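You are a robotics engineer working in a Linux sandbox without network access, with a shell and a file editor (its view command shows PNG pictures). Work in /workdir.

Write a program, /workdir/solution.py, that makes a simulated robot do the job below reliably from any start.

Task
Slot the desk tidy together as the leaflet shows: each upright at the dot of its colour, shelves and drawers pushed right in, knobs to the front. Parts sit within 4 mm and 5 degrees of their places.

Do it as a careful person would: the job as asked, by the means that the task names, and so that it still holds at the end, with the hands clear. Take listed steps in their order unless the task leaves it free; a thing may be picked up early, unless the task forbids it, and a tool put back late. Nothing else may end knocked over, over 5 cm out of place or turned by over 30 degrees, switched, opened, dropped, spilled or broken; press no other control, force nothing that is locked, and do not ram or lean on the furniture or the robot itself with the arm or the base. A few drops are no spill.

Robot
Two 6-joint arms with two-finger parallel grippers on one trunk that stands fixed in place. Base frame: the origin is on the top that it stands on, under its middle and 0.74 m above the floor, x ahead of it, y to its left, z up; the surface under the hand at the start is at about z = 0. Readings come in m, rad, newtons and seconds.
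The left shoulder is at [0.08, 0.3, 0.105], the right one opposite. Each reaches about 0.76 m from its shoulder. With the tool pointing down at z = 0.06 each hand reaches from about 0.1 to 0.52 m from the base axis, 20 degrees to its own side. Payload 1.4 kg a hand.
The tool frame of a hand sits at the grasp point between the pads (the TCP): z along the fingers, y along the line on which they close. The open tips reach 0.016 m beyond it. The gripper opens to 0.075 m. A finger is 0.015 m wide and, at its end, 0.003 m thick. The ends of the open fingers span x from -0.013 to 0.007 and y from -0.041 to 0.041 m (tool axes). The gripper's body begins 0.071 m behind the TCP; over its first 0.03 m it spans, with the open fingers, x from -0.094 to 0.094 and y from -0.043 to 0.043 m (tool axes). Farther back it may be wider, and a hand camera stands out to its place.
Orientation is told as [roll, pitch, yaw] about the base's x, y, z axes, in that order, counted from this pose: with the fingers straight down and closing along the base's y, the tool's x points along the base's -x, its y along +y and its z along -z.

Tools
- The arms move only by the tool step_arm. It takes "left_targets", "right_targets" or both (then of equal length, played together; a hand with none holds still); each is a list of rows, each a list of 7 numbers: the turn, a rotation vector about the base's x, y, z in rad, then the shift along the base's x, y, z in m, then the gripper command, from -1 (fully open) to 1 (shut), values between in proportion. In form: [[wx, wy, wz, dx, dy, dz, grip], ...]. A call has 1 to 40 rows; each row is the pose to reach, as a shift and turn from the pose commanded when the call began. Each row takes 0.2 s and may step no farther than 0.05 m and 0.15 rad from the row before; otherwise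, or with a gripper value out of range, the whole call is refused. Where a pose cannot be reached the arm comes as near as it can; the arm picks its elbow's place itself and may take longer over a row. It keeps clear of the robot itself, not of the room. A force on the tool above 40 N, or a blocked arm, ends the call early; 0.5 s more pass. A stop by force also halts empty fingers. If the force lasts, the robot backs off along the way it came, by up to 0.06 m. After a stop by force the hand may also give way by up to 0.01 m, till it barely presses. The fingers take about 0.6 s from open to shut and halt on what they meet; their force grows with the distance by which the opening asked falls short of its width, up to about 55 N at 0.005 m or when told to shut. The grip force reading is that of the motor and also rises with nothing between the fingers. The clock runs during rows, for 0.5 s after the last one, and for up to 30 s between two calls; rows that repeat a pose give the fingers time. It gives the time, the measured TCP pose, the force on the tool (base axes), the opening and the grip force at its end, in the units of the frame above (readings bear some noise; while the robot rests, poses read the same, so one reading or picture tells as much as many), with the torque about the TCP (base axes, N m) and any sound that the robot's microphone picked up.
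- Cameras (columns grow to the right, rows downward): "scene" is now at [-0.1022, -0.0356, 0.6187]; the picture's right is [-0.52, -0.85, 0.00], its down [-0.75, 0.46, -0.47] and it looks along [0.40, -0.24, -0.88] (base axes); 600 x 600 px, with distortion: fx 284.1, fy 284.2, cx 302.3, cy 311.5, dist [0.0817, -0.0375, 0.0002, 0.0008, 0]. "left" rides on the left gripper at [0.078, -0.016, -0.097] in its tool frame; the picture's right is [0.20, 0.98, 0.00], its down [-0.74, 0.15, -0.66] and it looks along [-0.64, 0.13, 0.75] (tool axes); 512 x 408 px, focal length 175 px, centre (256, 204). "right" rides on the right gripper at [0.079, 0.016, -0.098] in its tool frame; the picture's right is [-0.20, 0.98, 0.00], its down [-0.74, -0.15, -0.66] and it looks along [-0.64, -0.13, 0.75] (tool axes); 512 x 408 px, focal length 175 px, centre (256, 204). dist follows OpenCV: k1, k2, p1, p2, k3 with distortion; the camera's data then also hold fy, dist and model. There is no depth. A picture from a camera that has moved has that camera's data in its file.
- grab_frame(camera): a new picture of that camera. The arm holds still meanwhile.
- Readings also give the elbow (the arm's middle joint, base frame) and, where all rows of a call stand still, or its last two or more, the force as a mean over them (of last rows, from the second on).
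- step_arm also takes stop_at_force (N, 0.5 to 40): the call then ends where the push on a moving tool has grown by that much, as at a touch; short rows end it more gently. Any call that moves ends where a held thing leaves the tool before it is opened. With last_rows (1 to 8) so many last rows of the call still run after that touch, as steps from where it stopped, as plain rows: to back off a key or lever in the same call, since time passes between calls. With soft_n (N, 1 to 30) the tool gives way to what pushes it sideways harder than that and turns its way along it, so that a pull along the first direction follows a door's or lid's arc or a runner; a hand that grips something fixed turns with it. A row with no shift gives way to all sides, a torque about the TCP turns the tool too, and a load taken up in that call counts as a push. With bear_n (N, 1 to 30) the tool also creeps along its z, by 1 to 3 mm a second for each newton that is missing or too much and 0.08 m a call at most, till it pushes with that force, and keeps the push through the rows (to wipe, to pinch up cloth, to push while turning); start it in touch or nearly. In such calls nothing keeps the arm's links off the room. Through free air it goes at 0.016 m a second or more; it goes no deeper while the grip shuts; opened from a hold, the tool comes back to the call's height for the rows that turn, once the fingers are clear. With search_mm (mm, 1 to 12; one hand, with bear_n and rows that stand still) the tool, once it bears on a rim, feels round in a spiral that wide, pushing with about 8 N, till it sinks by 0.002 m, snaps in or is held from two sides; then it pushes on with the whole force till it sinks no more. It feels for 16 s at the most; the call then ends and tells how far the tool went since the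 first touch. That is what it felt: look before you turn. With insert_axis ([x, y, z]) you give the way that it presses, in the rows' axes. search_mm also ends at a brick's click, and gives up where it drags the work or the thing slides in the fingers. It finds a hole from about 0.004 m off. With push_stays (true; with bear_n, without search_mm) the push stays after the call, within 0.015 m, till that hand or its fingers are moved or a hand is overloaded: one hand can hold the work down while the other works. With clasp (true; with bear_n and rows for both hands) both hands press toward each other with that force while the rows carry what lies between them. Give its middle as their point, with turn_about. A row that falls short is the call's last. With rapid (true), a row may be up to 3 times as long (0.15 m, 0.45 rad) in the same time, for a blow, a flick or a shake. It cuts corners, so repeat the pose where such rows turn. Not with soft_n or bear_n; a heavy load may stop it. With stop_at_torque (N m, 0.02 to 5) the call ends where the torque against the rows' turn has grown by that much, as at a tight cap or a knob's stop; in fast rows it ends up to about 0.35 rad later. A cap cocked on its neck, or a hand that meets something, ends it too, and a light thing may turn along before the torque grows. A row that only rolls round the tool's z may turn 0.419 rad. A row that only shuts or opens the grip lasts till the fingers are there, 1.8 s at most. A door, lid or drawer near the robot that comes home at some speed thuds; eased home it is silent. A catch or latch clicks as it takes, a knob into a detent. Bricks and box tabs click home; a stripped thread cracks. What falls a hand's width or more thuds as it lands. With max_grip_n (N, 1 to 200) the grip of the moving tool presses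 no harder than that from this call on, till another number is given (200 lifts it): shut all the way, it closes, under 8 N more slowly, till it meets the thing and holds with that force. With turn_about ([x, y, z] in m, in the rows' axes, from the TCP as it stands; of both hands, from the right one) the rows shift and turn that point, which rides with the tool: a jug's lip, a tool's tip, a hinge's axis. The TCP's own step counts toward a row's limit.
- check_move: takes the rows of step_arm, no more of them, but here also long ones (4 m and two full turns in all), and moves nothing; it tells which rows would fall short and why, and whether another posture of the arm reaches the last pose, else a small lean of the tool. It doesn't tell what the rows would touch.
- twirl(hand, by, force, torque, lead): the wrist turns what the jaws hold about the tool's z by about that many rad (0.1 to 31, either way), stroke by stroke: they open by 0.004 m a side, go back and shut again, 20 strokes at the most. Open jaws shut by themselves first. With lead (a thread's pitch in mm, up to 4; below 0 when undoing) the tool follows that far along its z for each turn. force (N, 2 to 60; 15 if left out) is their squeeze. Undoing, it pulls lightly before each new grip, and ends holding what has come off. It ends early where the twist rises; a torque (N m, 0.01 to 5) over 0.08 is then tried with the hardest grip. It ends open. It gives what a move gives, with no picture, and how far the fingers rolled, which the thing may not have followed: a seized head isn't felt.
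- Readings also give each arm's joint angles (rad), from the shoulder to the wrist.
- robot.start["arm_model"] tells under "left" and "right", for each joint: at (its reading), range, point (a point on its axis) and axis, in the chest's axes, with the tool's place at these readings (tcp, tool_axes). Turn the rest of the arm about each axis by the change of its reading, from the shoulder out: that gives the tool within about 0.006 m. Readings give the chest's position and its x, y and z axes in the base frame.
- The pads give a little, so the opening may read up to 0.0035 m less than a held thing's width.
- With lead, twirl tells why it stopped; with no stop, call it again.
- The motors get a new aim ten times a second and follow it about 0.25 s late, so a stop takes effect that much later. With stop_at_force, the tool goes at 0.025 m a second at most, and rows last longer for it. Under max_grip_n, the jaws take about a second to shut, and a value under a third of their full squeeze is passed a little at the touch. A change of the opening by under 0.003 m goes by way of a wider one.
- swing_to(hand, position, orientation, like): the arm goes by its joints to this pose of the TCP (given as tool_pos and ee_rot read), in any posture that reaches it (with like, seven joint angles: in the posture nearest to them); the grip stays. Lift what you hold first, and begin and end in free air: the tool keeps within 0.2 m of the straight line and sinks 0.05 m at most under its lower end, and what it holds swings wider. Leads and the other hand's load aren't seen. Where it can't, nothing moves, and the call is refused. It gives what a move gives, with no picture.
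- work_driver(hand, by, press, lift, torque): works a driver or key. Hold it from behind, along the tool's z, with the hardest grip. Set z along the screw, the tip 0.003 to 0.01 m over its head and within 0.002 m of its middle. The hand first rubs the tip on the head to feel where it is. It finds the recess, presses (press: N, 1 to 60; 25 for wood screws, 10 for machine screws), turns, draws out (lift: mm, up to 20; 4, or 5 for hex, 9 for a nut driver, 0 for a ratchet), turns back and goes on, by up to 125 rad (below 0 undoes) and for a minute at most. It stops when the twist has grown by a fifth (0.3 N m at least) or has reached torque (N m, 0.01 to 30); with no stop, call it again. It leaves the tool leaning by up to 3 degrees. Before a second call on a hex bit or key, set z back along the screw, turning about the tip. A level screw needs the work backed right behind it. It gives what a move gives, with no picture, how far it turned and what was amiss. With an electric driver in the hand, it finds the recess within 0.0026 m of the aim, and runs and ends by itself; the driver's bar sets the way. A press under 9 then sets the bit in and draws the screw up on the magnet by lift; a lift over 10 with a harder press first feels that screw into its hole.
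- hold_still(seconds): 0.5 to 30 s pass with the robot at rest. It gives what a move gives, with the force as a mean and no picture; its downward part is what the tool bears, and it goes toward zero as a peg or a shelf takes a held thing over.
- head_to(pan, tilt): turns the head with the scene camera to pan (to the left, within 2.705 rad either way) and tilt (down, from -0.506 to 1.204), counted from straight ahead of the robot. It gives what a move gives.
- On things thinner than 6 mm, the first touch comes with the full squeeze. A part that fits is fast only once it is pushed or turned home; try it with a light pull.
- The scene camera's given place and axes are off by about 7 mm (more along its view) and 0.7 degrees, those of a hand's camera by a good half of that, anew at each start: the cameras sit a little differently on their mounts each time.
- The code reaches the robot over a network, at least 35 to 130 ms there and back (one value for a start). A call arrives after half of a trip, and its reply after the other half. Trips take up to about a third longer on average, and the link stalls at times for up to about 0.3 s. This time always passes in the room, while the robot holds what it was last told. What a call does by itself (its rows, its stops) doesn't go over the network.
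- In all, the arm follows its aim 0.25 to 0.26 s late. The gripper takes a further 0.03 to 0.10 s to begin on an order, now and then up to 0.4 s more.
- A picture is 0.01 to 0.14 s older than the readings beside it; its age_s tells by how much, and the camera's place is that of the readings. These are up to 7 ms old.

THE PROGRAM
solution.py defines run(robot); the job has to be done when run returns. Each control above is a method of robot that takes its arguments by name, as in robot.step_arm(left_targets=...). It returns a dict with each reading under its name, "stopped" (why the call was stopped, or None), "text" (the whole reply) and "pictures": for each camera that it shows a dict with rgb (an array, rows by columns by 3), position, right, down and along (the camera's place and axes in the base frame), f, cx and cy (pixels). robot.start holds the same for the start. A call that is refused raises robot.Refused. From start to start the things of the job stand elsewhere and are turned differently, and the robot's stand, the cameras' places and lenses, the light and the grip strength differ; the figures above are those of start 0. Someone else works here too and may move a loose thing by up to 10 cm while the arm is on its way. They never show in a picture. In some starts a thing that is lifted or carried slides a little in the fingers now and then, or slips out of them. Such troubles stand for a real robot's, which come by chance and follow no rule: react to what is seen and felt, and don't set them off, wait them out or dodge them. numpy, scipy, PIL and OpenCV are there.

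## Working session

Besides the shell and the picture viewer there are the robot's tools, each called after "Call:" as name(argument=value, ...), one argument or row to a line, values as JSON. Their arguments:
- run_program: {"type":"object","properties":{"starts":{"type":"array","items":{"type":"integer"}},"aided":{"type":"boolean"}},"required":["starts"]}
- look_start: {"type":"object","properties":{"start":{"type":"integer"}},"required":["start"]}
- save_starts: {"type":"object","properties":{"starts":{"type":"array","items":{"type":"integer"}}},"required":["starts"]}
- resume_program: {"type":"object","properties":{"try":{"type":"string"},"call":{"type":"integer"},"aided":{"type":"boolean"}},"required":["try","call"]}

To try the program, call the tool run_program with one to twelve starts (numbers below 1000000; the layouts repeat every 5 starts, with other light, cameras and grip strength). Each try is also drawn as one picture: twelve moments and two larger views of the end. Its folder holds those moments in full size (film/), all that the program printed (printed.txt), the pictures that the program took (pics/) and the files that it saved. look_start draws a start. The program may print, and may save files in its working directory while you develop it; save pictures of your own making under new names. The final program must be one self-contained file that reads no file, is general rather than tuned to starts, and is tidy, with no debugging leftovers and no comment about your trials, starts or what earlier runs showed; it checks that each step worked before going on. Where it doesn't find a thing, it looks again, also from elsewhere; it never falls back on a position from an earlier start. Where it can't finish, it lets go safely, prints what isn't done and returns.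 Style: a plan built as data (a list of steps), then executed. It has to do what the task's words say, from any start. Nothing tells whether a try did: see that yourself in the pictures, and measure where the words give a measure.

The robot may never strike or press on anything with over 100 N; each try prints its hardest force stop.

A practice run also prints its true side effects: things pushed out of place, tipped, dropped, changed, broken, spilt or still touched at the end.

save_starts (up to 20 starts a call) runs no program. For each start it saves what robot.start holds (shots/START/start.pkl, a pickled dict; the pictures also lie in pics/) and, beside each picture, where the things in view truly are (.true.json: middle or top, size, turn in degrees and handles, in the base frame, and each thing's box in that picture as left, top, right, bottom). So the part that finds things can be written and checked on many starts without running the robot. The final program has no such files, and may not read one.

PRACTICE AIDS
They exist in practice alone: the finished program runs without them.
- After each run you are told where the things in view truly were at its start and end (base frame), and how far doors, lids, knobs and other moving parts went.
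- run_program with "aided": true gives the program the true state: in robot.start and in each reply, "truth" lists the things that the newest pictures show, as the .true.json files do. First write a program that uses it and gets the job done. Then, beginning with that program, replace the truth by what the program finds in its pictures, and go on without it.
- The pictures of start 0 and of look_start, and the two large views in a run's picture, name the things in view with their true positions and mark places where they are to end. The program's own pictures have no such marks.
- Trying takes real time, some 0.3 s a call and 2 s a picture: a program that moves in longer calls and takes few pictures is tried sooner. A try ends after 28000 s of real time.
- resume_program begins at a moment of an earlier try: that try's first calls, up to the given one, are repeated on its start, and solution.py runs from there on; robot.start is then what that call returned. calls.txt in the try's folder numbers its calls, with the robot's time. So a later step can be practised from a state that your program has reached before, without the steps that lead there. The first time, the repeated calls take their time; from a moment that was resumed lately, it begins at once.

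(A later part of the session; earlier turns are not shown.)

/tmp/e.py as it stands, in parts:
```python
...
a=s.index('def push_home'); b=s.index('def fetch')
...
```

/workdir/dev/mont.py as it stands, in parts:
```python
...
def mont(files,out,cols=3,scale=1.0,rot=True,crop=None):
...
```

```bash
cd /workdir; cat src/i_survey.py; cut -c1-170 runs/030_start155/debug.txt | head -150
```

```text
# ---------------------------------------------------------------- the first look round

ASIDE = np.array([0.9, 0.6, 0.7, 1.3, 1.57, 0.0])


def clear_the_view(bench):
    for arm in bench.arms:
        arm.find_fingers(View(bench.robot.start["pictures"][arm.hand]))
        arm.glide(arm.link.eased(shift(z=0.09) @ arm.pose), 0.015)
        arm.glide(arm.link.eased(shift(z=0.03) @ arm.pose, 0.3), 0.02)
    bench.stand_back()


def views_of_the_table(bench):
    """Cameras in turn, with the area to search: the head with the arms moved aside or itself turned, then the hands."""
    pan, tilt = bench.robot.start["head pan, tilt"]
    yield bench.head, TABLE
    for arm in sorted(bench.arms, key=lambda arm: -arm.link.side * pan):
        bench.travel(arm, ASIDE)
        yield bench.head, TABLE
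        bench.park(arm)
    for swing in (0.6, -0.6, 0):
        bench.robot.head_to(pan=pan + swing, tilt=tilt)
        yield bench.head, TABLE
    for y in sorted((0, -0.3, 0.3, -0.6, 0.6), key=lambda y: -y * pan):
        for arm, pose in islice(bench.viewpoints(np.array([0.3, y, 0.14]), 0.2), 2):
            bench.reach(arm, pose)
            yield arm, np.c_[TABLE[:, 0], (y - 0.25, y + 0.25)]


def sort_uprights(bench, view):
    """Reads the colour on top of each upright in the holder; tells whether all four are plain."""
    uprights = [bench.things[colour + " upright"] for colour in SLOT_X]
    seats, mark = [upright.seat for upright in uprights], grid((-1.5, 0, 1.5), (5, 9, 13), [148]) * MM
    votes = np.array([view.likeness_at(apply(upright.pose, mark), view.blind).mean(0) for upright in uprights])
    votes = votes[:, [PAINT_INDEX[colour] for colour in SLOT_X]]
    order = max(permutations(range(4)), key=lambda order: votes[order, range(4)].sum())
    debug("colours", order, votes[order, range(4)], votes.sum())
    for upright, place in zip(uprights, order):
        upright.seat = seats[place]
    return np.sort(votes[order, range(4)])[1] > 0.15


def survey(bench, step):
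    clear_the_view(bench)
    missing, doubtful = [bench.things[name] for name in STANDING], []
    for eye, area in views_of_the_table(bench):
        view = eye.look()
        for root in missing:
            if 0 < bench.find(eye, view, root, area) < (0.5 if eye is bench.head else 1):
                doubtful.append(root)
        missing = [root for root in missing if root.place is None]
        if not missing:
            break
    else:
        raise Trouble("not found: " + ", ".join(root.name for root in missing))
    for root in doubtful:
        bench.inspect(root)
    bench.inspect(bench.things["short holder"], partial(sort_uprights, bench))
    bench.inspect(bench.base)


# ---------------------------------------------------------------- a part that has got away

def find_fallen(bench, part, spots):
    """Looks from more and more sides round some spots how a part lies; tells whether it was made out."""
    others = [thing for thing in bench.known() if thing is not part]
    lumps = [thing.corners for thing in others if thing.shape.paint != PAINT_INDEX["pine"]]
    lumps += [zone.corners for zone in bench.zones if part.shape.paint == PAINT_INDEX["white"]]
    views, before, quality = [bench.head.look()], part.body, 0
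    for spot, lean, margin in zip(cycle(spots), (15, 30, 0, 45), (0.18, 0.18, 0.3, 0.3)):
        x, y, _ = part.middle if quality > 0.5 else spot
        for arm, pose in islice(bench.viewpoints(np.array([x, y, 0.13]), 0.12, None, lean), 3):
            bench.reach(arm, pose)
            views.append(arm.look())
            keep("drop " + part.name, views[-1], [before], [thing.body for thing in others])
        area = np.clip([np.min(spots, axis=0)[:2] - margin, np.max(spots, axis=0)[:2] + margin], *TABLE)
        quality, pose = likely_lie(views, before, [thing.body for thing in others], lumps, area,
                                   0.2 if part is bench.base else 0.03)
        part.seat = pose if quality > 0.5 else before[1]
        part.seat = shift(z=-min(part.corners[:, 2].min(), 0)) @ part.seat
        debug("FALLEN", part.name, round(quality, 2), tw(part.pose), part.middle)
        if quality > SURE:
            break
    return quality > 0.5


def seek(bench, part, *spots):
    """Finds a part that may have left its place or seat, or have been lost at some other spots."""
    if isinstance(part.carrier, Thing) and all(norm((spot - part.middle)[:2]) < 0.025 for spot in spots):
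        with suppress(Trouble):
            return bench.inspect(part.root, lambda view: bench.refit(view, part, SEATED, 0.6))
    part.put(Ground, part.pose)
    bench.stand_back()
    bench.glance()
    if not find_fallen(bench, part, [*spots, part.middle]):
        raise Trouble(f"the {part.name} is not to be found")
    if part.name in STANDING and apart(part.pose, flattened(part.pose)) < 0.011:
        bench.stand(part, flattened(part.pose), 4)


   0.0 STEP 0 find the parts 
   0.0 fingers left 0.9 [ 3.79  3.1  -5.97 -0.1   0.31  0.25]
   3.7 fingers right 0.83 [ 1.71  0.33 -8.85  0.01  0.08  0.09]
   7.5 travel left 0.025 2 0.67 [-0.3  -0.87  1.9  -0.5   1.57  0.  ]
  14.2 travel right 0.025 2 0.61 [-0.3  -0.87  1.9  -0.5   1.57  0.  ]
  22.0    candidate 0.75 0.88 321 [ 264. -301.    0.    0.    0.  -90.] [ 268.7  -300.92   -9.73    0.53    0.96  -93.77]
  22.0    candidate 0.66 0.88 321 [ 264. -296.    0.   -0.   -0. -102.] [ 268.61 -300.85   -9.58    0.54    0.99  -93.78]
  22.0    candidate 0.59 0.88 321 [ 269. -301.    0.   -0.   -0. -114.] [ 269.23 -301.31  -10.54    0.54    0.71  -93.87]
  22.0    candidate 0.58 0.88 322 [ 269. -281.    0.    0.    0.  -90.] [ 268.24 -300.54   -8.98    0.63    1.12  -93.68]
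  22.0 locate base 0.88 [ 268.7  -300.92   -9.73    0.53    0.96  -93.77]
  22.0 PLACED base [ 268.7  -300.92   -9.73    0.53    0.96  -93.77] 
  22.0   learn base 0 1.5
  22.0 find head base 0.88 323 [-2.72 -0.1  -4.08 -0.04  0.19 -0.06]
  22.0   learn base 0 1.1
  22.0   offsets [-0.02 -1.49 -5.78  0.62  0.53 -0.31] place [ 270.46 -310.03  -93.82] seen [0. 0. 0. 0. 0. 0.]
  22.0    candidate 0.63 0.83 417 [434. -64.   0.   0.   0. -90.] [432.54 -62.66  -2.39   0.17  -0.6  -92.28]
  22.0    candidate 0.58 0.83 416 [439. -49.   0.   0.   0. -90.] [432.66 -62.63  -2.48   0.22  -0.58 -92.25]
  22.0    candidate 0.53 0.83 416 [ 439.  -49.    0.   -0.   -0. -102.] [432.73 -62.64  -2.56   0.19  -0.6  -92.26]
  22.0    candidate 0.52 0.83 416 [ 444.  -59.    0.   -0.   -0. -102.] [432.82 -62.67  -2.61   0.23  -0.65 -92.28]
  22.0 locate long holder 0.83 [432.54 -62.66  -2.39   0.17  -0.6  -92.28]
  22.0 PLACED long holder [432.54 -62.66  -2.39   0.17  -0.6  -92.28] 
  22.0   learn long holder 0 4.5
  22.0 find head long holder 0.82 421 [ 2.25  3.76 -1.47  0.02 -0.11  0.07]
  22.0   learn long holder 0 2.6
  22.0   offsets [ 0.13 -2.23 -7.93  0.47  0.46 -0.27] place [429.98 -60.69 -92.22] seen [0. 0. 0. 0. 0. 0.]
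  22.0    candidate 0.6 0.59 548 [ 344. -527.    0.    0.    0.  -78.] [ 342.53 -524.37    0.03    0.24   -0.18  -89.42]
  22.0    candidate 0.59 0.59 549 [ 344. -527.    0.    0.    0.  -90.] [ 342.57 -524.45   -0.03    0.23   -0.2   -89.43]
  22.0    candidate 0.53 0.59 548 [ 344. -527.    0.   -0.   -0. -102.] [ 342.5  -524.39   -0.02    0.24   -0.15  -89.53]
  22.0    candidate 0.46 0.19 569 [ 344. -532.    0.   -0.   -0. -162.] [ 346.6  -533.95    0.45   -0.23    0.06 -167.2 ]
  22.0 locate short holder 0.59 [ 342.53 -524.37    0.03    0.24   -0.18  -89.42]
  22.0 PLACED short holder [ 342.53 -524.37    0.03    0.24   -0.18  -89.42] 
  22.0   learn short holder 0 0.5
  22.0 find head short holder 0.6 545 [-0.4   2.47  0.06  0.06  0.03 -0.06]
  22.0   learn short holder 0 0.4
  22.0   offsets [ 0.13 -2.28 -8.07  0.45  0.48 -0.28] place [ 341.25 -524.46  -89.4 ] seen [0. 0. 0. 0. 0. 0.]
  22.0    candidate 0.79 0.9 349 [184.  -8.   0.   0.   0. -66.] [181.74  -9.67  -2.28  -0.03  -0.25 -64.21]
  22.0    candidate 0.64 0.9 349 [169. -12.   0.   0.   0. -66.] [181.53  -9.69  -1.89  -0.05  -0.15 -64.19]
  22.0    candidate 0.6 0.9 347 [184.  -8.   0.   0.   0. -54.] [181.72  -9.66  -2.26  -0.02  -0.19 -64.18]
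  22.0    candidate 0.59 0.9 350 [169. -17.   0.   0.   0. -54.] [181.53  -9.69  -1.9   -0.08  -0.16 -64.18]
  22.0 locate shelf rest 0.9 [181.74  -9.67  -2.28  -0.03  -0.25 -64.21]
  22.0 PLACED shelf rest [181.74  -9.67  -2.28  -0.03  -0.25 -64.21] 
  22.0   learn shelf rest 0 1.0
  22.0 find head shelf rest 0.9 351 [ 2.03  0.47 -1.05 -0.04 -0.01  0.05]
  22.0   learn shelf rest 0 1.7
  22.0   offsets [ 0.15 -2.4  -8.68  0.43  0.46 -0.27] place [181.03  -9.25 -64.16] seen [0. 0. 0. 0. 0. 0.]
  22.0    candidate 0.0 0.18 134 [ 206.  -76.    0.   -0.   -0. -162.] [ 194.11  -79.6    -1.49    0.39    0.01 -163.48]
  22.0    candidate 0.0 0.24 120 [ 211.  -76.    0.   -0.   -0. -150.] [ 197.92  -75.45   -1.07    0.56   -0.26 -153.07]
  22.0    candidate 0.0 0.34 44 [ 331. -489.    0.   -0.   -0. -174.] [ 329.89 -494.05    1.15    0.11    0.17 -178.41]
  22.0    candidate 0.0 0.19 47 [ 326. -489.    0.   -0.   -0. -162.] [ 329.02 -490.9     1.2    -0.04    0.15 -164.81]
  22.0 locate pink drawer 0.0 [0. 0. 0. 0. 0. 0.]
  22.0    candidate 0.0 0.21 124 [ 206.  -76.    0.   -0.   -0. -162.] [ 202.51  -72.8     0.22    0.06   -0.32 -154.65]
  22.0    candidate 0.0 0.25 121 [ 211.  -76.    0.   -0.   -0. -150.] [ 198.33  -75.34   -1.25    0.44   -0.39 -153.06]
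  22.0    candidate 0.0 0.29 43 [ 331. -489.    0.   -0.   -0. -174.] [ 331.21 -494.22    1.4     0.12    0.19 -178.16]
  22.0    candidate 0.0 0.18 48 [ 326. -489.    0.   -0.   -0. -162.] [ 329.6  -491.21    1.47   -0.09    0.18 -163.53]
  22.0 locate mint drawer 0.0 [0. 0. 0. 0. 0. 0.]
  22.0    candidate 0.0 0.21 124 [ 206.  -76.    0.   -0.   -0. -162.] [ 202.5   -72.79    0.26    0.07   -0.33 -154.69]
  22.0    candidate 0.0 0.21 118 [ 211.  -76.    0.   -0.   -0. -150.] [ 216.97  -67.02    1.58    0.04   -0.27 -146.91]
  22.0    candidate 0.0 0.3 43 [ 331. -489.    0.   -0.   -0. -174.] [ 330.08 -494.7     1.1     0.12    0.17 -178.19]
  22.0    candidate 0.0 0.23 39 [ 326. -489.    0.   -0.   -0. -162.] [ 331.4  -493.41    2.29   -0.05    0.24 -168.06]
  22.0 locate purple drawer 0.0 [0. 0. 0. 0. 0. 0.]
  22.0 travel right 0.025 4 1.09 [0.9  0.6  0.7  1.3  1.57 0.  ]
  40.4    candidate 0.71 0.79 124 [ 200. -613.    0.   -0.   -0. -114.] [ 201.24 -610.92   -1.05   -0.31   -0.4  -116.12]
  40.4    candidate 0.61 0.79 125 [ 200. -613.    0.   -0.   -0. -102.] [ 200.52 -610.79   -1.29   -0.24   -0.52 -115.76]
  40.4    candidate 0.6 0.8 121 [ 200. -608.    0.   -0.   -0. -126.] [ 200.6  -609.98   -0.08   -0.44   -0.33 -116.47]
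  40.4    candidate 0.55 0.52 123 [ 200. -603.    0.    0.    0.  -90.] [ 200.87 -604.2     0.54    0.09   -0.29 -107.33]
  40.4 locate pink drawer 0.79 [ 201.24 -610.92   -1.05   -0.31   -0.4  -116.12]
  40.4 PLACED pink drawer [ 201.24 -610.92   -1.05   -0.31   -0.4  -116.12] 
  40.4   learn pink drawer 0 2.7
  40.4 find head pink drawer 0.81 120 [ 3.29  0.26  0.26  0.01 -0.03  0.1 ]
  40.4   learn pink drawer 0 0.7
  40.4   offsets [ 0.16 -2.44 -8.76  0.42  0.44 -0.26] place [ 200.55 -608.92 -116.19] seen [0. 0. 0. 0. 0. 0.]
  40.4    candidate 0.66 0.77 117 [ 216. -765.    0.   -0.   -0. -114.] [ 216.92 -764.1    -0.78   -0.43   -0.48 -119.23]
  40.4    candidate 0.65 0.76 116 [ 216. -765.    0.   -0.   -0. -126.] [ 216.74 -763.87   -0.62   -0.49   -0.44 -119.5 ]
  40.4    candidate 0.62 0.77 115 [ 216. -760.    0.   -0.   -0. -102.] [ 216.16 -762.59    0.29   -0.38   -0.54 -118.9 ]
  40.4    candidate 0.55 0.76 117 [ 216. -765.    0.   -0.   -0. -138.] [ 216.24 -763.52   -0.69   -0.39   -0.19 -120.11]
  40.4 locate mint drawer 0.77 [ 216.92 -764.1    -0.78   -0.43   -0.48 -119.23]
  40.4 PLACED mint drawer [ 216.92 -764.1    -0.78   -0.43   -0.48 -119.23] 
  40.4   learn mint drawer 0 4.9
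  40.4 find head mint drawer 0.76 115 [ 4.29  0.19  0.49  0.02 -0.03 -0.1 ]
  40.4   learn mint drawer 0 0.7
  40.4   offsets [ 0.17 -2.48 -8.84  0.4   0.43 -0.26] place [ 216.11 -761.49 -119.39] seen [0. 0. 0. 0. 0. 0.]
  40.4    candidate 0.09 0.33 52 [ 495. -695.    0.   -0.   -0. -162.] [ 493.48 -698.47    0.86    0.03    0.07 -163.8 ]
  40.4    candidate 0.05 0.3 50 [ 500. -695.    0.   -0.   -0. -138.] [ 505.77 -694.07    1.48   -0.04    0.23 -143.35]
  40.4    candidate 0.02 0.74 31 [ 495. -695.    0.    0.    0.  -90.] [ 481.1  -695.99   -5.3    -0.12   -0.14  -86.2 ]
  40.4    candidate 0.02 0.33 31 [ 495. -695.    0.   -0.   -0. -126.] [ 491.53 -685.57   -4.77   -0.09    0.03 -123.37]
  40.4 locate purple drawer 0.0 [0. 0. 0. 0. 0. 0.]
  40.4 travel right 0.025 3 1.11 [-0.3  -0.87  1.9  -0.5   1.57  0.  ]
  54.3 travel left 0.025 4 1.09 [0.9  0.6  0.7  1.3  1.57 0.  ]
  67.0    candidate 0.0 0.22 127 [ 206.  -76.    0.   -0.   -0. -162.] [ 200.12  -73.57    0.23    0.23   -0.31 -154.78]
  67.0    candidate 0.0 0.2 125 [ 211.  -76.    0.   -0.   -0. -150.] [ 201.59  -73.19   -0.54    0.37   -0.3  -152.89]
  67.0    candidate 0.0 0.12 142 [186. -15.   0.   0.   0.  -6.] [189.9   -9.85   0.05  -0.05   0.11  -9.1 ]
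  67.0    candidate -0.01 0.07 138 [ 161.   25.    0.   -0.   -0. -150.] [ 156.77   22.31   -0.36    0.23    0.05 -148.14]
  67.0 locate purple drawer 0.0 [0. 0. 0. 0. 0. 0.]
  67.0 travel left 0.025 3 1.1 [-0.3  -0.87  1.9  -0.5   1.57  0.  ]
  79.5    candidate 0.0 0.35 33 [ 356. -489.    0.   -0.   -0. -102.] [ 353.7  -486.7    -1.2     0.01   -0.16 -105.11]
  79.5    candidate 0.0 0.08 125 [ 161.   33.    0.   -0.   -0. -150.] [ 156.07   29.99   -0.35    0.24    0.06 -148.83]
  79.5    candidate 0.0 0.17 127 [ 181.   -7.    0.   -0.   -0. -174.] [ 184.77  -11.42    0.37   -0.02    0.05 -176.11]
  79.5    candidate 0.0 0.25 128 [ 156.   28.    0.   -0.   -0. -162.] [ 162.2    10.22    2.18    0.      0.09 -154.98]
  79.5 locate purple drawer 0.0 [0. 0. 0. 0. 0. 0.]
  79.5    candidate 0.01 0.15 47 [ 331. -484.    0.   -0.   -0. -162.] [ 331.37 -493.34    2.05    0.04    0.34 -161.8 ]
  79.5    candidate 0.0 0.11 187 [ 156.   25.    0.   -0.   -0. -138.] [ 151.93   18.47   -0.98    0.26    0.18 -146.62]
  79.5    candidate 0.0 0.16 62 [ 336. -474.    0.   -0.   -0. -126.] [ 335.2  -475.49    0.18    0.02    0.03 -124.07]
  79.5    candidate 0.0 0.26 44 [ 321. -489.    0.   -0.   -0. -174.] [ 323.91 -498.      2.82   -0.04    0.31 -177.75]
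  79.5 locate purple drawer 0.0 [0. 0. 0. 0. 0. 0.]
  79.5    candidate 0.0 0.33 121 [ 206.  -68.    0.   -0.   -0. -150.] [ 219.04  -63.33    3.4    -0.02   -0.16 -153.6 ]
  79.5    candidate 0.0 0.2 142 [ 159.   20.    0.   -0.   -0. -162.] [ 161.78    3.35    1.55   -0.01    0.08 -154.88]
  79.5    candidate -0.0 0.18 117 [ 211.  -68.    0.   -0.   -0. -138.] [ 216.16  -64.92    0.47   -0.09    0.1  -143.96]
  79.5    candidate -0.0 0.11 146 [184. -15.   0.   0.   0.  -6.] [188.01 -10.36   0.53  -0.05   0.04  -9.02]
  79.5 locate purple drawer 0.0 [0. 0. 0. 0. 0. 0.]
  79.5 travel right 0.025 2 0.54 [-0.9  -0.23  1.7   0.89  1.57 -0.  ]
  92.7    candidate 0.02 0.66 196 [ 199. -764.    0.   -0.   -0. -114.] [ 193.58 -767.29   -0.98   -0.     -1.93 -122.62]
  92.7    candidate 0.01 0.65 202 [ 201. -757.    0.   -0.   -0. -102.] [ 193.61 -766.85   -0.76   -0.45   -1.98 -122.24]
  92.7    candidate 0.01 0.67 199 [ 201. -757.    0.   -0.   -0. -114.] [ 193.66 -766.16   -0.26    0.2    -1.63 -122.69]
  92.7    candidate 0.01 0.66 193 [ 196. -767.    0.   -0.   -0. -126.] [ 193.37 -767.85   -1.37   -0.05   -1.85 -122.79]
  92.7 locate purple drawer 0.0 [0. 0. 0. 0. 0. 0.]
  92.7 travel right 0.025 2 0.19 [-0.62 -0.22  1.48  1.2   2.    0.47]
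  96.6    candidate 0.12 0.39 64 [ 500. -737.    0.   -0.   -0. -150.] [ 497.18 -734.27  -19.11   -1.15    8.29 -158.51]
  96.6    candidate 0.11 0.4 58 [ 495. -727.    0.   -0.   -0. -138.] [ 499.68 -720.76  -12.93   -2.3     6.73 -141.89]
  96.6    candidate 0.07 0.32 88 [ 495. -742.    0.   -0.   -0. -162.] [ 494.37 -741.81   -3.43    0.4     1.97 -170.63]
  96.6    candidate 0.06 0.39 56 [ 495. -732.    0.   -0.   -0. -126.] [ 493.4  -727.61  -17.62    1.83    1.76 -124.8 ]
  96.6 locate purple drawer 0.0 [0. 0. 0. 0. 0. 0.]
  96.6 travel right 0.025 2 0.29 [ 0.   -0.37  1.62  1.37  1.57 -0.  ]
 101.7    candidate 0.01 0.2 108 [ 331. -489.    0.    0.    0.  -66.] [ 334.08 -483.34   -3.12    0.69   -1.26  -60.41]
 101.7    candidate 0.01 0.25 96 [ 336. -474.    0.    0.    0.  -90.] [ 337.98 -477.32   -1.15    3.83    1.72  -92.83]
 101.7    candidate 0.01 0.25 91 [ 336. -484.    0.   -0.   -0. -102.] [ 338.25 -481.26   -4.34   -0.49    2.82  -95.41]
 101.7    candidate 0.01 0.17 96 [ 336. -489.    0.    0.    0.  -78.] [ 329.76 -496.07    6.38    0.91   -0.47  -78.45]
 101.7 locate purple drawer 0.0 [0. 0. 0. 0. 0. 0.]
 101.7 travel right 0.025 2 0.16 [ 0.   -0.05  1.49  1.45  1.57 -0.  ]
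 105.3    candidate 0.03 0.25 103 [ 333. -489.    0.   -0.   -0. -102.] [ 330.95 -484.72   -7.96    1.31    3.91  -99.54]
 105.3    candidate 0.02 0.15 130 [ 338. -479.    0.    0.    0.  -78.] [ 335.57 -479.38    1.04    1.36    0.4   -76.13]
 105.3    candidate 0.02 0.21 184 [ 333. -474.    0.    0.    0.  -90.] [ 325.36 -468.11  -10.06    0.52    0.05  -92.6 ]
 105.3    candidate 0.01 0.22 107 [ 328. -489.    0.    0.    0.  -66.] [ 326.53 -488.76    4.7     0.01    0.05  -70.33]
 105.3 locate purple drawer 0.0 [0. 0. 0. 0. 0. 0.]
 105.3 travel right 0.025 2 0.69 [-0.3  -0.87  1.9  -0.5   1.57  0.  ]
 113.0 travel left 0.025 2 0.7 [ 0.9  -0.23  1.7   0.89  1.57  0.  ]
 119.8    candidate 0.03 0.34 185 [ 255. -231.    0.   -0.   -0. -114.] [ 250.85 -226.47   16.68   -8.99   -3.51 -102.79]
 119.8    candidate 0.03 0.11 159 [ 250. -236.    0.    0.    0.  -66.] [ 249.07 -236.46    2.08   -0.79   -0.79  -67.12]
 119.8    candidate 0.02 0.1 110 [ 260. -226.    0.   -0.   -0. -102.] [ 259.03 -221.89  -16.66    1.09   -0.38 -100.29]
 119.8    candidate 0.01 0.12 157 [ 245. -241.    0.   -0.   -0. -138.] [ 250.43 -244.04   -2.9     2.49   -3.65 -141.19]
 119.8 locate purple drawer 0.0 [0. 0. 0. 0. 0. 0.]
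 119.8 travel left 0.025 2 0.69 [-0.3  -0.87  1.9  -0.5   1.57  0.  ]
 127.5 travel right 0.025 2 0.67 [ 0.9  -0.23  1.7   0.89  1.57  0.  ]
 134.1    candidate 0.0 0.17 99 [436.  27.   0.   0.   0. -90.] [430.79  30.64  -1.21   0.86   0.81 -95.8 ]
 134.1    candidate 0.0 0.1 50 [441.   7.   0.   0.   0. -66.] [442.35   3.66  -2.3    0.38   0.3  -64.66]
 134.1    candidate 0.0 0.27 127 [ 406.    7.    0.   -0.   -0. -174.] [402.68   6.21   6.94  -2.2    1.69 172.87]
 134.1    candidate 0.0 0.1 73 [ 416.    7.    0.   -0.   -0. -162.] [ 413.91   11.27    5.2     0.19    2.21 -166.05]
 134.1 locate purple drawer 0.0 [0. 0. 0. 0. 0. 0.]
 134.1 travel right 0.025 2 0.68 [-0.3  -0.87  1.9  -0.5   1.57  0.  ]
 141.8 travel left 0.025 2 0.59 [-0.   -0.37  1.62  1.37  1.57  0.  ]
 147.8    candidate 0.0 0.11 187 [ 414.   23.    0.   -0.   -0. -174.] [423.16  25.77   6.68  -2.6   -1.6  176.68]
```

```bash
cd /workdir; ls runs/030_start155 runs/030_start155/pics | head -80; cat dev/mont.py
```

```text
runs/030_start155:
calls.txt
debug.txt
film
film.png
log.pkl
pics
printed.txt
solution.py
state0.pkl
trace.pkl

runs/030_start155/pics:
000_left.json
000_left.png
000_right.json
000_right.png
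000_scene.json
000_scene.png
010_scene.json
010_scene.png
014_scene.json
014_scene.png
021_scene.json
021_scene.png
026_scene.json
026_scene.png
028_scene.json
028_scene.png
030_scene.json
030_scene.png
033_right.json
033_right.png
035_right.json
035_right.png
038_right.json
038_right.png
040_right.json
040_right.png
045_left.json
045_left.png
049_right.json
049_right.png
053_left.json
053_left.png
056_left.json
056_left.png
058_left.json
058_left.png
061_left.json
061_left.png
071_scene.json
071_scene.png
075_scene.json
075_scene.png
082_scene.json
082_scene.png
087_scene.json
087_scene.png
089_scene.json
089_scene.png
091_scene.json
091_scene.png
093_right.json
093_right.png
095_right.json
095_right.png
098_right.json
098_right.png
100_right.json
100_right.png
104_left.json
104_left.png
107_right.json
107_right.png
111_left.json
111_left.png
113_left.json
113_left.png
115_left.json
import sys,cv2,numpy as np
def mont(files,out,cols=3,scale=1.0,rot=True,crop=None):
    ims=[]
    for f in files:
        im=cv2.imread(f) if isinstance(f,str) else f
        if crop: im=im[crop[1]:crop[3],crop[0]:crop[2]]
        if rot: im=im[::-1,::-1]
        im=cv2.resize(im,None,fx=scale,fy=scale,interpolation=cv2.INTER_CUBIC)
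        if isinstance(f,str): cv2.putText(im,f.split('/')[-1][:-4],(4,14),0,0.45,(0,255,255),1)
        ims.append(im)
    h=max(i.shape[0] for i in ims); w=max(i.shape[1] for i in ims)
    ims=[cv2.copyMakeBorder(i,0,h-i.shape[0],0,w-i.shape[1],0) for i in ims]
    while len(ims)%cols: ims.append(np.zeros_like(ims[0]))
    cv2.imwrite(out,np.vstack([np.hstack(ims[i:i+cols]) for i in range(0,len(ims),cols)]))
if __name__=='__main__':
    import glob
    run=glob.glob('/workdir/runs/'+sys.argv[1]+'*')[0]; cols=int(sys.argv[2]); sc=float(sys.argv[3])
    fs=[glob.glob(f'{run}/pics/{n}*.png')[0] for n in sys.argv[4:]]
    mont(fs,'/workdir/v/a.png',cols,sc)
```

```bash
cd /workdir; python3 - <<'EOF'
import sys; sys.path.insert(0,'dev')
from mont import mont
r='runs/030_start155/pics/'
mont([r+n for n in ('014_scene.png','028_scene.png','033_right.png','035_right.png','038_right.png','040_right.png')],'v/a.png',3,1.0,rot=False)
EOF
```

```text
(no output)
```

View /workdir/v/a.png

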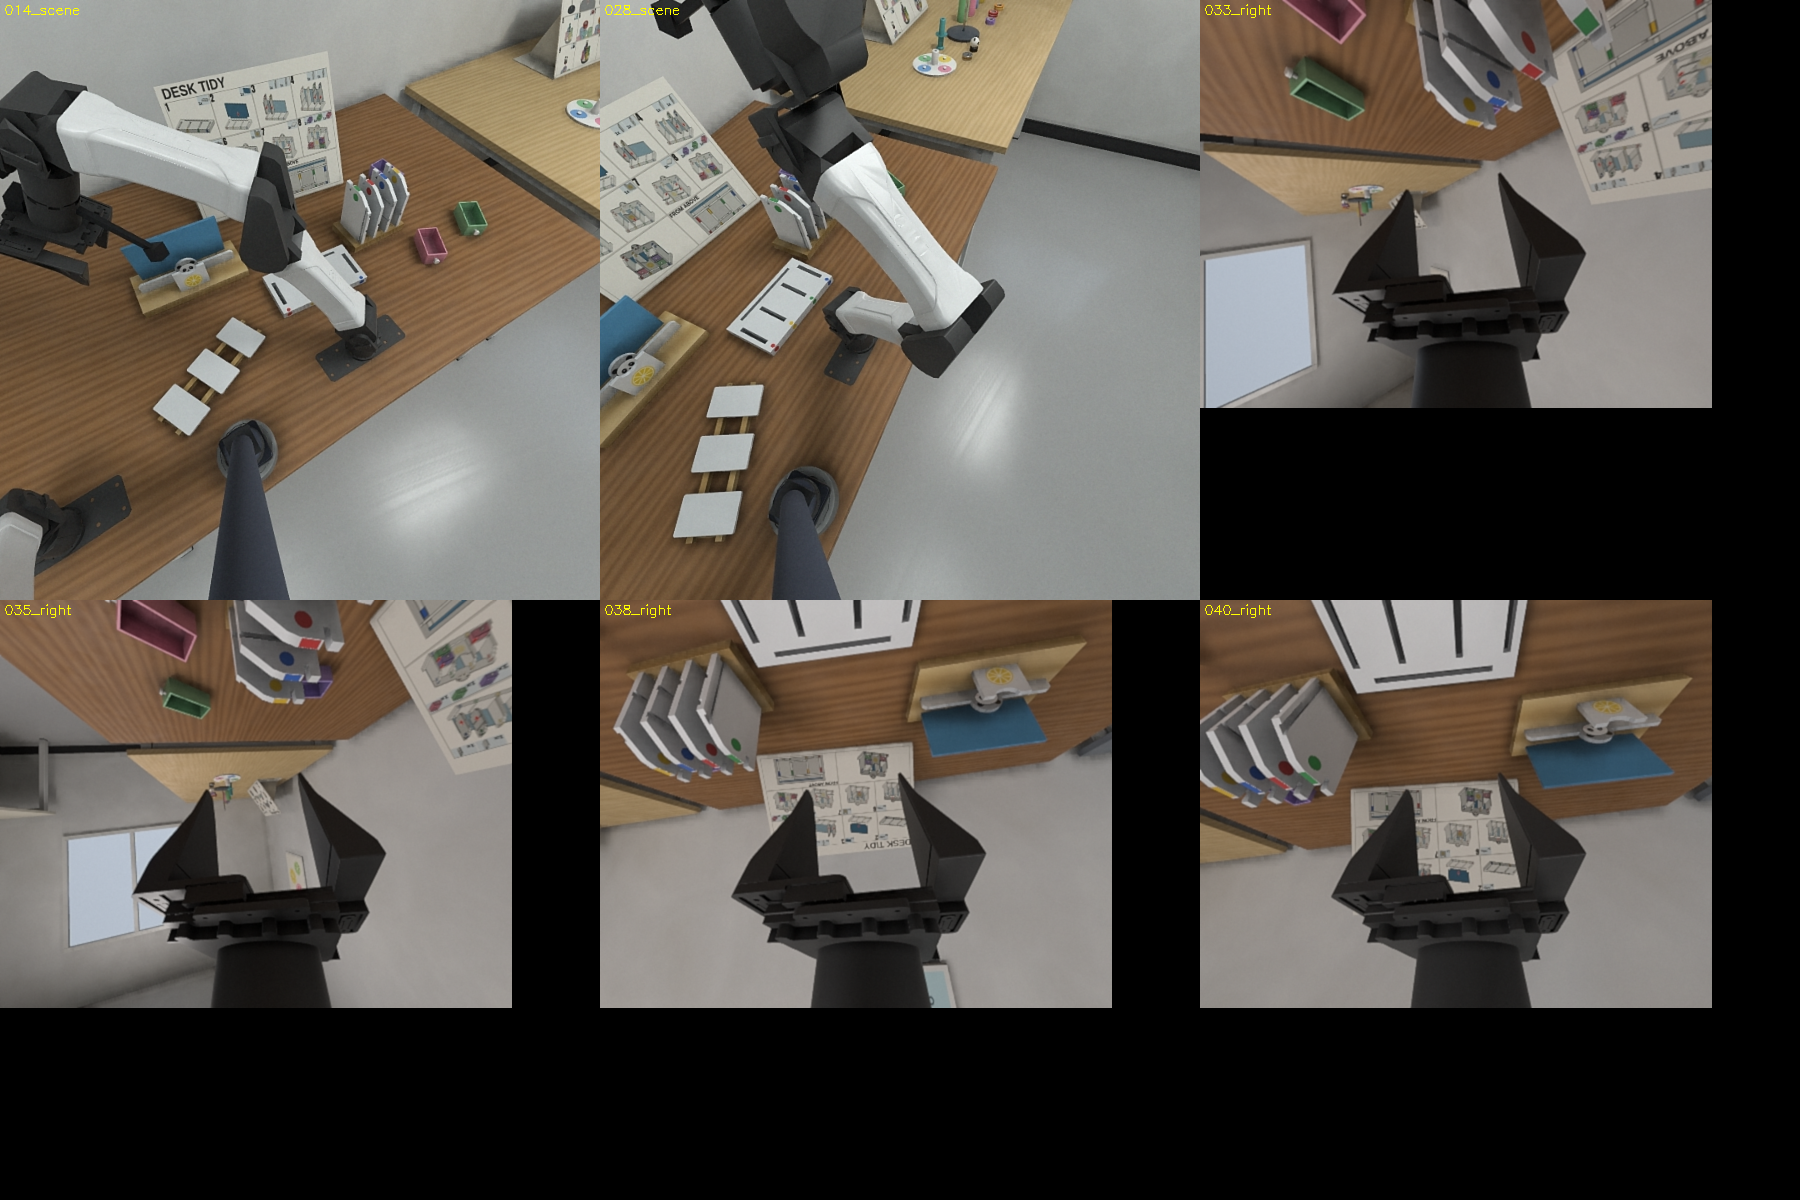

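```bash
cd /workdir; sed -n 1,260p src/d_vision.py
```

```text
# ---------------------------------------------------------------- pictures

TABLE = np.array([(0.05, -0.93), (0.56, 0.93)])
HEADINGS = np.arange(-84, 90, 12) * DEG
SURE, LIKELY = 0.72, 0.41


class View:
    """A picture with its lens, and the camera's pose as read and as believed."""

    def __init__(self, picture):
        self.rgb = cv2.GaussianBlur(picture["rgb"].astype(np.float32), (0, 0), 0.5)
        self.focal = np.array([picture["f"], picture.get("fy", picture["f"])])
        self.centre = np.array([picture["cx"], picture["cy"]]) - 0.5
        self.dist = np.array(picture.get("dist", np.zeros(5)), float)
        axes = Rotation.from_matrix(np.c_[picture["right"], picture["down"], picture["along"]])
        self.read = frame(axes.as_matrix(), picture["position"])
        self.pose = self.read.copy()
        self.size = np.array(self.rgb.shape[1::-1])
        self.blind = np.zeros(self.rgb.shape[:2], bool)

    def pixels(self, points):
        """Where points given in the camera's frame fall in the picture."""
        flat = points[..., :2] / np.maximum(points[..., 2:], 1e-3)
        if self.dist.any():
            k1, k2, p1, p2, _ = self.dist
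            x, y = flat[..., 0], flat[..., 1]
            r2 = np.minimum(x * x + y * y, 2.0)
            scale = 1 + k1 * r2 + k2 * r2 * r2
            flat = np.stack([x * scale + 2 * p1 * x * y + p2 * (r2 + 2 * x * x),
                             y * scale + 2 * p2 * x * y + p1 * (r2 + 2 * y * y)], axis=-1)
        return flat * self.focal + self.centre

    def pixels_per_mm(self, point):
        return MM * self.focal[0] / norm(self.pose[:3, 3] - point)

    def rays(self, pixels):
        """Directions in the camera's frame, with a depth of one."""
        flat = (np.asarray(pixels, float) - self.centre) / self.focal
        if self.dist.any():
            flat = cv2.undistortPoints(flat.reshape(-1, 1, 2), np.eye(3), self.dist).reshape(flat.shape)
        return np.concatenate([flat, np.ones(flat.shape[:-1] + (1,))], axis=-1)

    def shows(self, pixels, border=2):
        inside = np.all((pixels > border) & (pixels < self.size - 1 - border), axis=-1)
        column, row = np.moveaxis(np.clip(np.round(pixels), 0, self.size - 1).astype(int), -1, 0)
        return inside & ~self.blind[row, column]

    def colours(self, pixels):
        mesh = pixels.reshape(len(pixels), -1, 2).astype(np.float32)
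        found = cv2.remap(self.rgb, mesh, None, cv2.INTER_CUBIC, borderMode=cv2.BORDER_REPLICATE)
        return found.reshape(pixels.shape[:-1] + (3,))

    def covered(self, lumps, rim):
        """The pixels that convex lumps (sets of points in the base frame) cover, widened by a rim."""
        mask = np.zeros(self.blind.shape, np.uint8)
        for lump in lumps:
            local = apply(inverse(self.pose), lump)
            if local[:, 2].max() > 0.01:
                pixels = np.clip(self.pixels(local[local[:, 2] > 0.01]), -3000, 3000)
                cv2.fillConvexPoly(mask, cv2.convexHull(pixels.round().astype(np.int32)), 1)
        return cv2.dilate(mask, np.ones((2 * rim + 1,) * 2, np.uint8)) > 0

    @cached_property
    def likeness(self):
        """How much each pixel looks like each paint, with the light judged by the table's wood."""
        tint = np.log(self.rgb + 8)
        wood = (np.diff(tint, axis=2) < -0.15).all(2) & ~self.blind
        if wood.sum() > 2000:
            tint += np.log(np.add(PAINTS["table"], 8)) - np.median(tint[wood], axis=0)
        likeness = []
        for name, rgb in PAINTS.items():
            miss = tint - np.log(np.add(rgb, 8), dtype=np.float32)
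            light = miss.mean(2)
            hue = np.sum((miss - light[..., None]) ** 2, axis=2) / (0.12 if name in SLOT_X else 0.08) ** 2
            likeness.append(np.exp(-0.5 * (hue + ((light - np.clip(light, -1.1, 0.4)) / 0.15) ** 2)))
        return np.stack(likeness, axis=-1)

    def read_off(self, layers, points, hidden):
        """The values of some layers of this picture at points of the base frame; zero where these cannot be seen."""
        local = apply(inverse(self.pose), points)
        pixels = self.pixels(local)
        column, row = np.moveaxis(np.clip(np.round(pixels), 0, self.size - 1).astype(int), -1, 0)
        seen = (local[..., 2] > 0.03) & self.shows(pixels) & ~hidden[row, column]
        return layers[row, column] * seen[..., None]

    def likeness_at(self, points, hidden):
        return self.read_off(self.likeness, points, hidden)


def sketch(bodies, eye, size=36):
    """The points that an eye sees on some bodies, their paints, and points on the table all round them."""
    corners = np.concatenate([apply(pose, shape.hull.corners) for shape, pose in bodies])
    shadow = eye + (corners - eye) * eye[2] / np.maximum(eye[2] - corners[:, 2:], 0.2 * eye[2])
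    ground = grid(*np.linspace(shadow.min(0) - 0.02, shadow.max(0) + 0.02, size).T[:2], [0.0])
    reach, _, paint, _ = cast(bodies, eye, ground - eye)
    hit = paint >= 0
    near = cv2.dilate(hit.reshape(size, size).astype(np.uint8), np.ones((5, 5))).ravel() > 0
    random = np.random.default_rng(0)
    on, off = (random.permutation(np.flatnonzero(chosen))[:count] for chosen, count in ((hit, 140), (near & ~hit, 90)))
    return eye + (ground - eye)[on] * reach[on, None], paint[on], ground[off]


def colour_votes(likeness, paints, around):
    """How much the likenesses speak for paints at points on a thing, or for bare table at points around it."""
    table = likeness[..., PAINT_INDEX["table"]]
    if around:
        return table - likeness[..., np.setdiff1d(paints, PAINT_INDEX["pine"])].max(-1, initial=0)
    return np.take_along_axis(likeness, np.broadcast_to(paints, table.shape)[..., None], -1)[..., 0] - table


def likely_spots(view, bodies, hidden, area, count):
    """The spots in an area of the table (two corners) at which the colours of rigidly joined bodies show best."""
    cell, pad = 8 * MM, 42
    xs, ys = (np.arange(round(low / cell) - pad, round(high / cell) + pad) * cell for low, high in zip(*area))
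    points, paints, _ = sketch(bodies, np.array([0, -0.25, 0.7]))
    ring = sketch(bodies, 5 * Z)[2]
    levels = np.round(points[:, 2] / 0.012).astype(int)
    planes = {level: view.likeness_at(grid(xs, ys, [0.012 * level]).reshape(len(xs), len(ys), 3), hidden)
              for level in {0, *levels}}
    layers = {key: colour_votes(planes[key[0]], key[1], False) / len(points) for key in set(zip(levels, paints))}
    bare = np.maximum(*(colour_votes(planes[level], paints, True) for level in (0, levels.max())))
    maps = [layers[key] for key in zip(levels, paints)] + [bare / len(ring)] * len(ring)
    score = np.zeros((len(HEADINGS), len(xs) - 2 * pad, len(ys) - 2 * pad), np.float32)
    for total, yaw in zip(score, HEADINGS):
        cells = np.clip(np.round(apply(spin(z=yaw), np.r_[points, ring])[:, :2] / cell).astype(int), -pad, pad) + pad
        for layer, (i, j) in zip(maps, cells):
            total += layer[i:i + total.shape[0], j:j + total.shape[1]]
    score, spots = score.max(0), []
    for _ in range(count):
        i, j = np.unravel_index(score.argmax(), score.shape)
        spots.append((xs[i + pad], ys[j + pad]))
        score[max(i - 4, 0):i + 5, max(j - 4, 0):j + 5] = -np.inf
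    return spots


def likely_places(view, bodies, hidden, area, count):
    """Poses on the table at which the bodies' silhouette best suits the picture, each with its score."""
    moves, places = grid(*[np.arange(-5, 6) * 5 * MM] * 2, [0.0]), []
    for (x, y), yaw in product(likely_spots(view, bodies, hidden, area, 4), HEADINGS):
        place = on_table(x, y, yaw)
        points, paints, ring = sketch([(shape, place @ pose) for shape, pose in bodies], view.pose[:3, 3])
        if len(points) > 20 and len(ring):
            own, bare = (colour_votes(view.likeness_at(dots + moves[:, None], hidden), paints, around).mean(1)
                         for dots, around in ((points, False), (ring, True)))
            score = np.minimum((own + bare) / 2, 1.5 * own)
            places.append((score.max(), shift(*moves[score.argmax()]) @ place))
    return sorted(places, key=itemgetter(0), reverse=True)[:count]


def evolve(merit, seeds, rounds):
    """The best amounts by some merit, drawn ever closer round the best so far; rounds gives (setting, draws)."""
    random, spread = np.random.default_rng(0), 1.0
    for setting, draws in rounds:
        tries = seeds[random.integers(len(seeds), size=draws)]
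        tries = np.r_[seeds, 0 * seeds[:1], tries + spread * random.normal(size=tries.shape)]
        seeds, spread = tries[np.argsort(-merit(tries, setting))[:12]], spread * 0.42
    return seeds[0]


def likely_bearing(view, groups, twists):
    """The amounts of some twists of the camera with which groups of bodies best suit the picture's colours."""
    points, paints, ring = map(np.concatenate, zip(*[sketch(group, view.pose[:3, 3]) for group in groups]))

    def merit(tries, _):
        motions = np.array([screw(-twists @ amounts) for amounts in tries])
        own, bare = (colour_votes(view.likeness_at(apply_each(motions, dots), view.blind), paints[::3], around).sum(1)
                     for dots, around in ((points[::3], False), (ring[::3], True)))
        return own + bare - 0.5 * np.sum(tries ** 2, axis=1)

    return evolve(merit, np.zeros((1, twists.shape[1])), [(None, 400)] * 4)


class Silhouette:
    """Tells for many poses how well a shape would cover what shows in its paints, apart from some known lumps."""

    def __init__(self, views, shape, lumps):
        self.shape, self.sheets = shape, []
        own, wood = [shape.paint, shape.prisms[-1].paint], [PAINT_INDEX["table"], PAINT_INDEX["pine"]]
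        for view in views:
            votes = view.likeness[..., own].max(-1) - view.likeness[..., wood].max(-1) - 0.2
            self.sheets.append((view, votes[..., None], view.covered(lumps, 2)))

    def votes(self, points):
        return np.array([view.read_off(votes, points, hidden)[..., 0] for view, votes, hidden in self.sheets])

    def merit(self, poses, count):
        dots, normals = self.shape.hull.patches(count)
        points, normals = apply_each(poses, dots), normals @ poses[:, :3, :3].transpose(0, 2, 1)
        rays = np.array([points - view.pose[:3, 3] for view, _, _ in self.sheets])
        facing = np.abs(np.sum(rays * normals, axis=-1)) / norm(rays)
        lowest = apply_each(poses, self.shape.hull.corners)[..., 2].min(1)
        return np.mean(facing * self.votes(points), axis=(0, 2)) - 5 * np.abs(lowest - np.clip(lowest, 0, 0.02))

    def refined(self, poses, spreads, kept):
        """The best of some poses and of others drawn ever closer round them."""
        random, middle = np.random.default_rng(0), self.shape.middle
        for spread in spreads:
            steps = spread * random.normal(size=(len(poses), 15, 6)).reshape(-1, 6)
            turns = Rotation.from_rotvec(steps[:, 3:] / norm(middle - self.shape.bounds[0]))
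            moves = frames(turns.as_matrix(), steps[:, :3])
            poses = np.r_[poses, np.repeat(poses, 15, axis=0) @ shift(*middle) @ moves @ shift(*-middle)]
            poses = poses[np.argsort(-self.merit(poses, 150))[:kept]]
        return poses

    def likely_poses(self, area):
        """The best poses over an area of the table (two corners), with the shape also turned over in each way."""
        random, count, middle = np.random.default_rng(0), 20000, self.shape.middle
        spots = grid(*[np.arange(low, high, 0.008) for low, high in zip(*area)], np.arange(0.005, 0.1, 0.01))
        chance = np.maximum(self.votes(spots).mean(0), 0.01) ** 4
        poses = frames(Rotation.random(count, random_state=0).as_matrix(),
                       random.choice(spots, count, p=chance / chance.sum())) @ shift(*-middle)
        lowest = apply_each(poses, self.shape.hull.corners)[..., 2].min(1)
        poses[:, 2, 3] += np.clip(lowest, 0, 0.02) - lowest
        poses = self.refined(poses[np.argsort(-self.merit(poses, 40))[:200]], (0.01, 0.006), 100)
        for _ in range(4):
            for start in self.shape.flips(poses[0]):
                yield self.refined(start[None], (0.006, 0.004, 0.002, 0.001), 8)[0]
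            corners = np.sort(apply_each(poses, grid(*self.shape.bounds.T)), axis=1)
            poses = poses[np.argsort(np.abs(corners - corners[0]).mean((1, 2)) < 0.008, kind="stable")]


def freedom(pivot, shifts_mm, turns_deg):
    """Twists (columns) for shifts along and turns about the axes of a pivot pose, each one spread large."""
    axes, origin = pivot[:3, :3].T, pivot[:3, 3]
    twists = np.r_[np.c_[axes, 0 * axes] * MM, np.c_[cross(origin, axes), axes] * DEG]
    spreads = np.r_[np.broadcast_to(shifts_mm, 3), np.broadcast_to(turns_deg, 3)].astype(float)
    return (twists * spreads[:, None])[spreads > 0].T


def screw(twist):
    """The motion that a twist leads to."""
    move, rotation = twist[:3], twist[3:]
    bent = cross(rotation, move)
    return frame(turn(rotation), move + bent / 2 + cross(rotation, bent) / 6)


def unscrew(motion):
    """The twist that leads to a small motion."""
    rotation = turn_vector(motion)
    return np.r_[motion[:3, 3] - cross(rotation, motion[:3, 3]) / 2, rotation]


class Outline:
    """The visible edge points of some bodies in a view, and the picture's edges found across each."""

    def __init__(self, view, bodies, others, reach):
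        eye = inverse(view.pose)
        bodies = [(shape, eye @ pose) for shape, pose in bodies]
        scene = bodies + [(shape, eye @ pose) for shape, pose in others]
        points = np.concatenate([apply(pose, shape.points) for shape, pose in bodies])
        tangents = np.concatenate([shape.tangents @ pose[:3, :3].T for shape, pose in bodies])
        pixels = view.pixels(points)
        along = view.pixels(points + tangents * Shape.SPACING) - pixels
        length = norm(along) + 1e-9
        thinned = np.diff(np.floor(np.cumsum(np.minimum(length / 2.5, 1))), prepend=0) > 0
        keep = np.flatnonzero(thinned & (points[:, 2] > 0.03) & view.shows(pixels))
        keep = keep[(1 - cast(scene, np.zeros(3), points[keep])[0]) * norm(points[keep]) < 0.4 * MM]
        self.view, self.count = view, len(keep)
        self.points, self.pixels = points[keep], pixels[keep]
```

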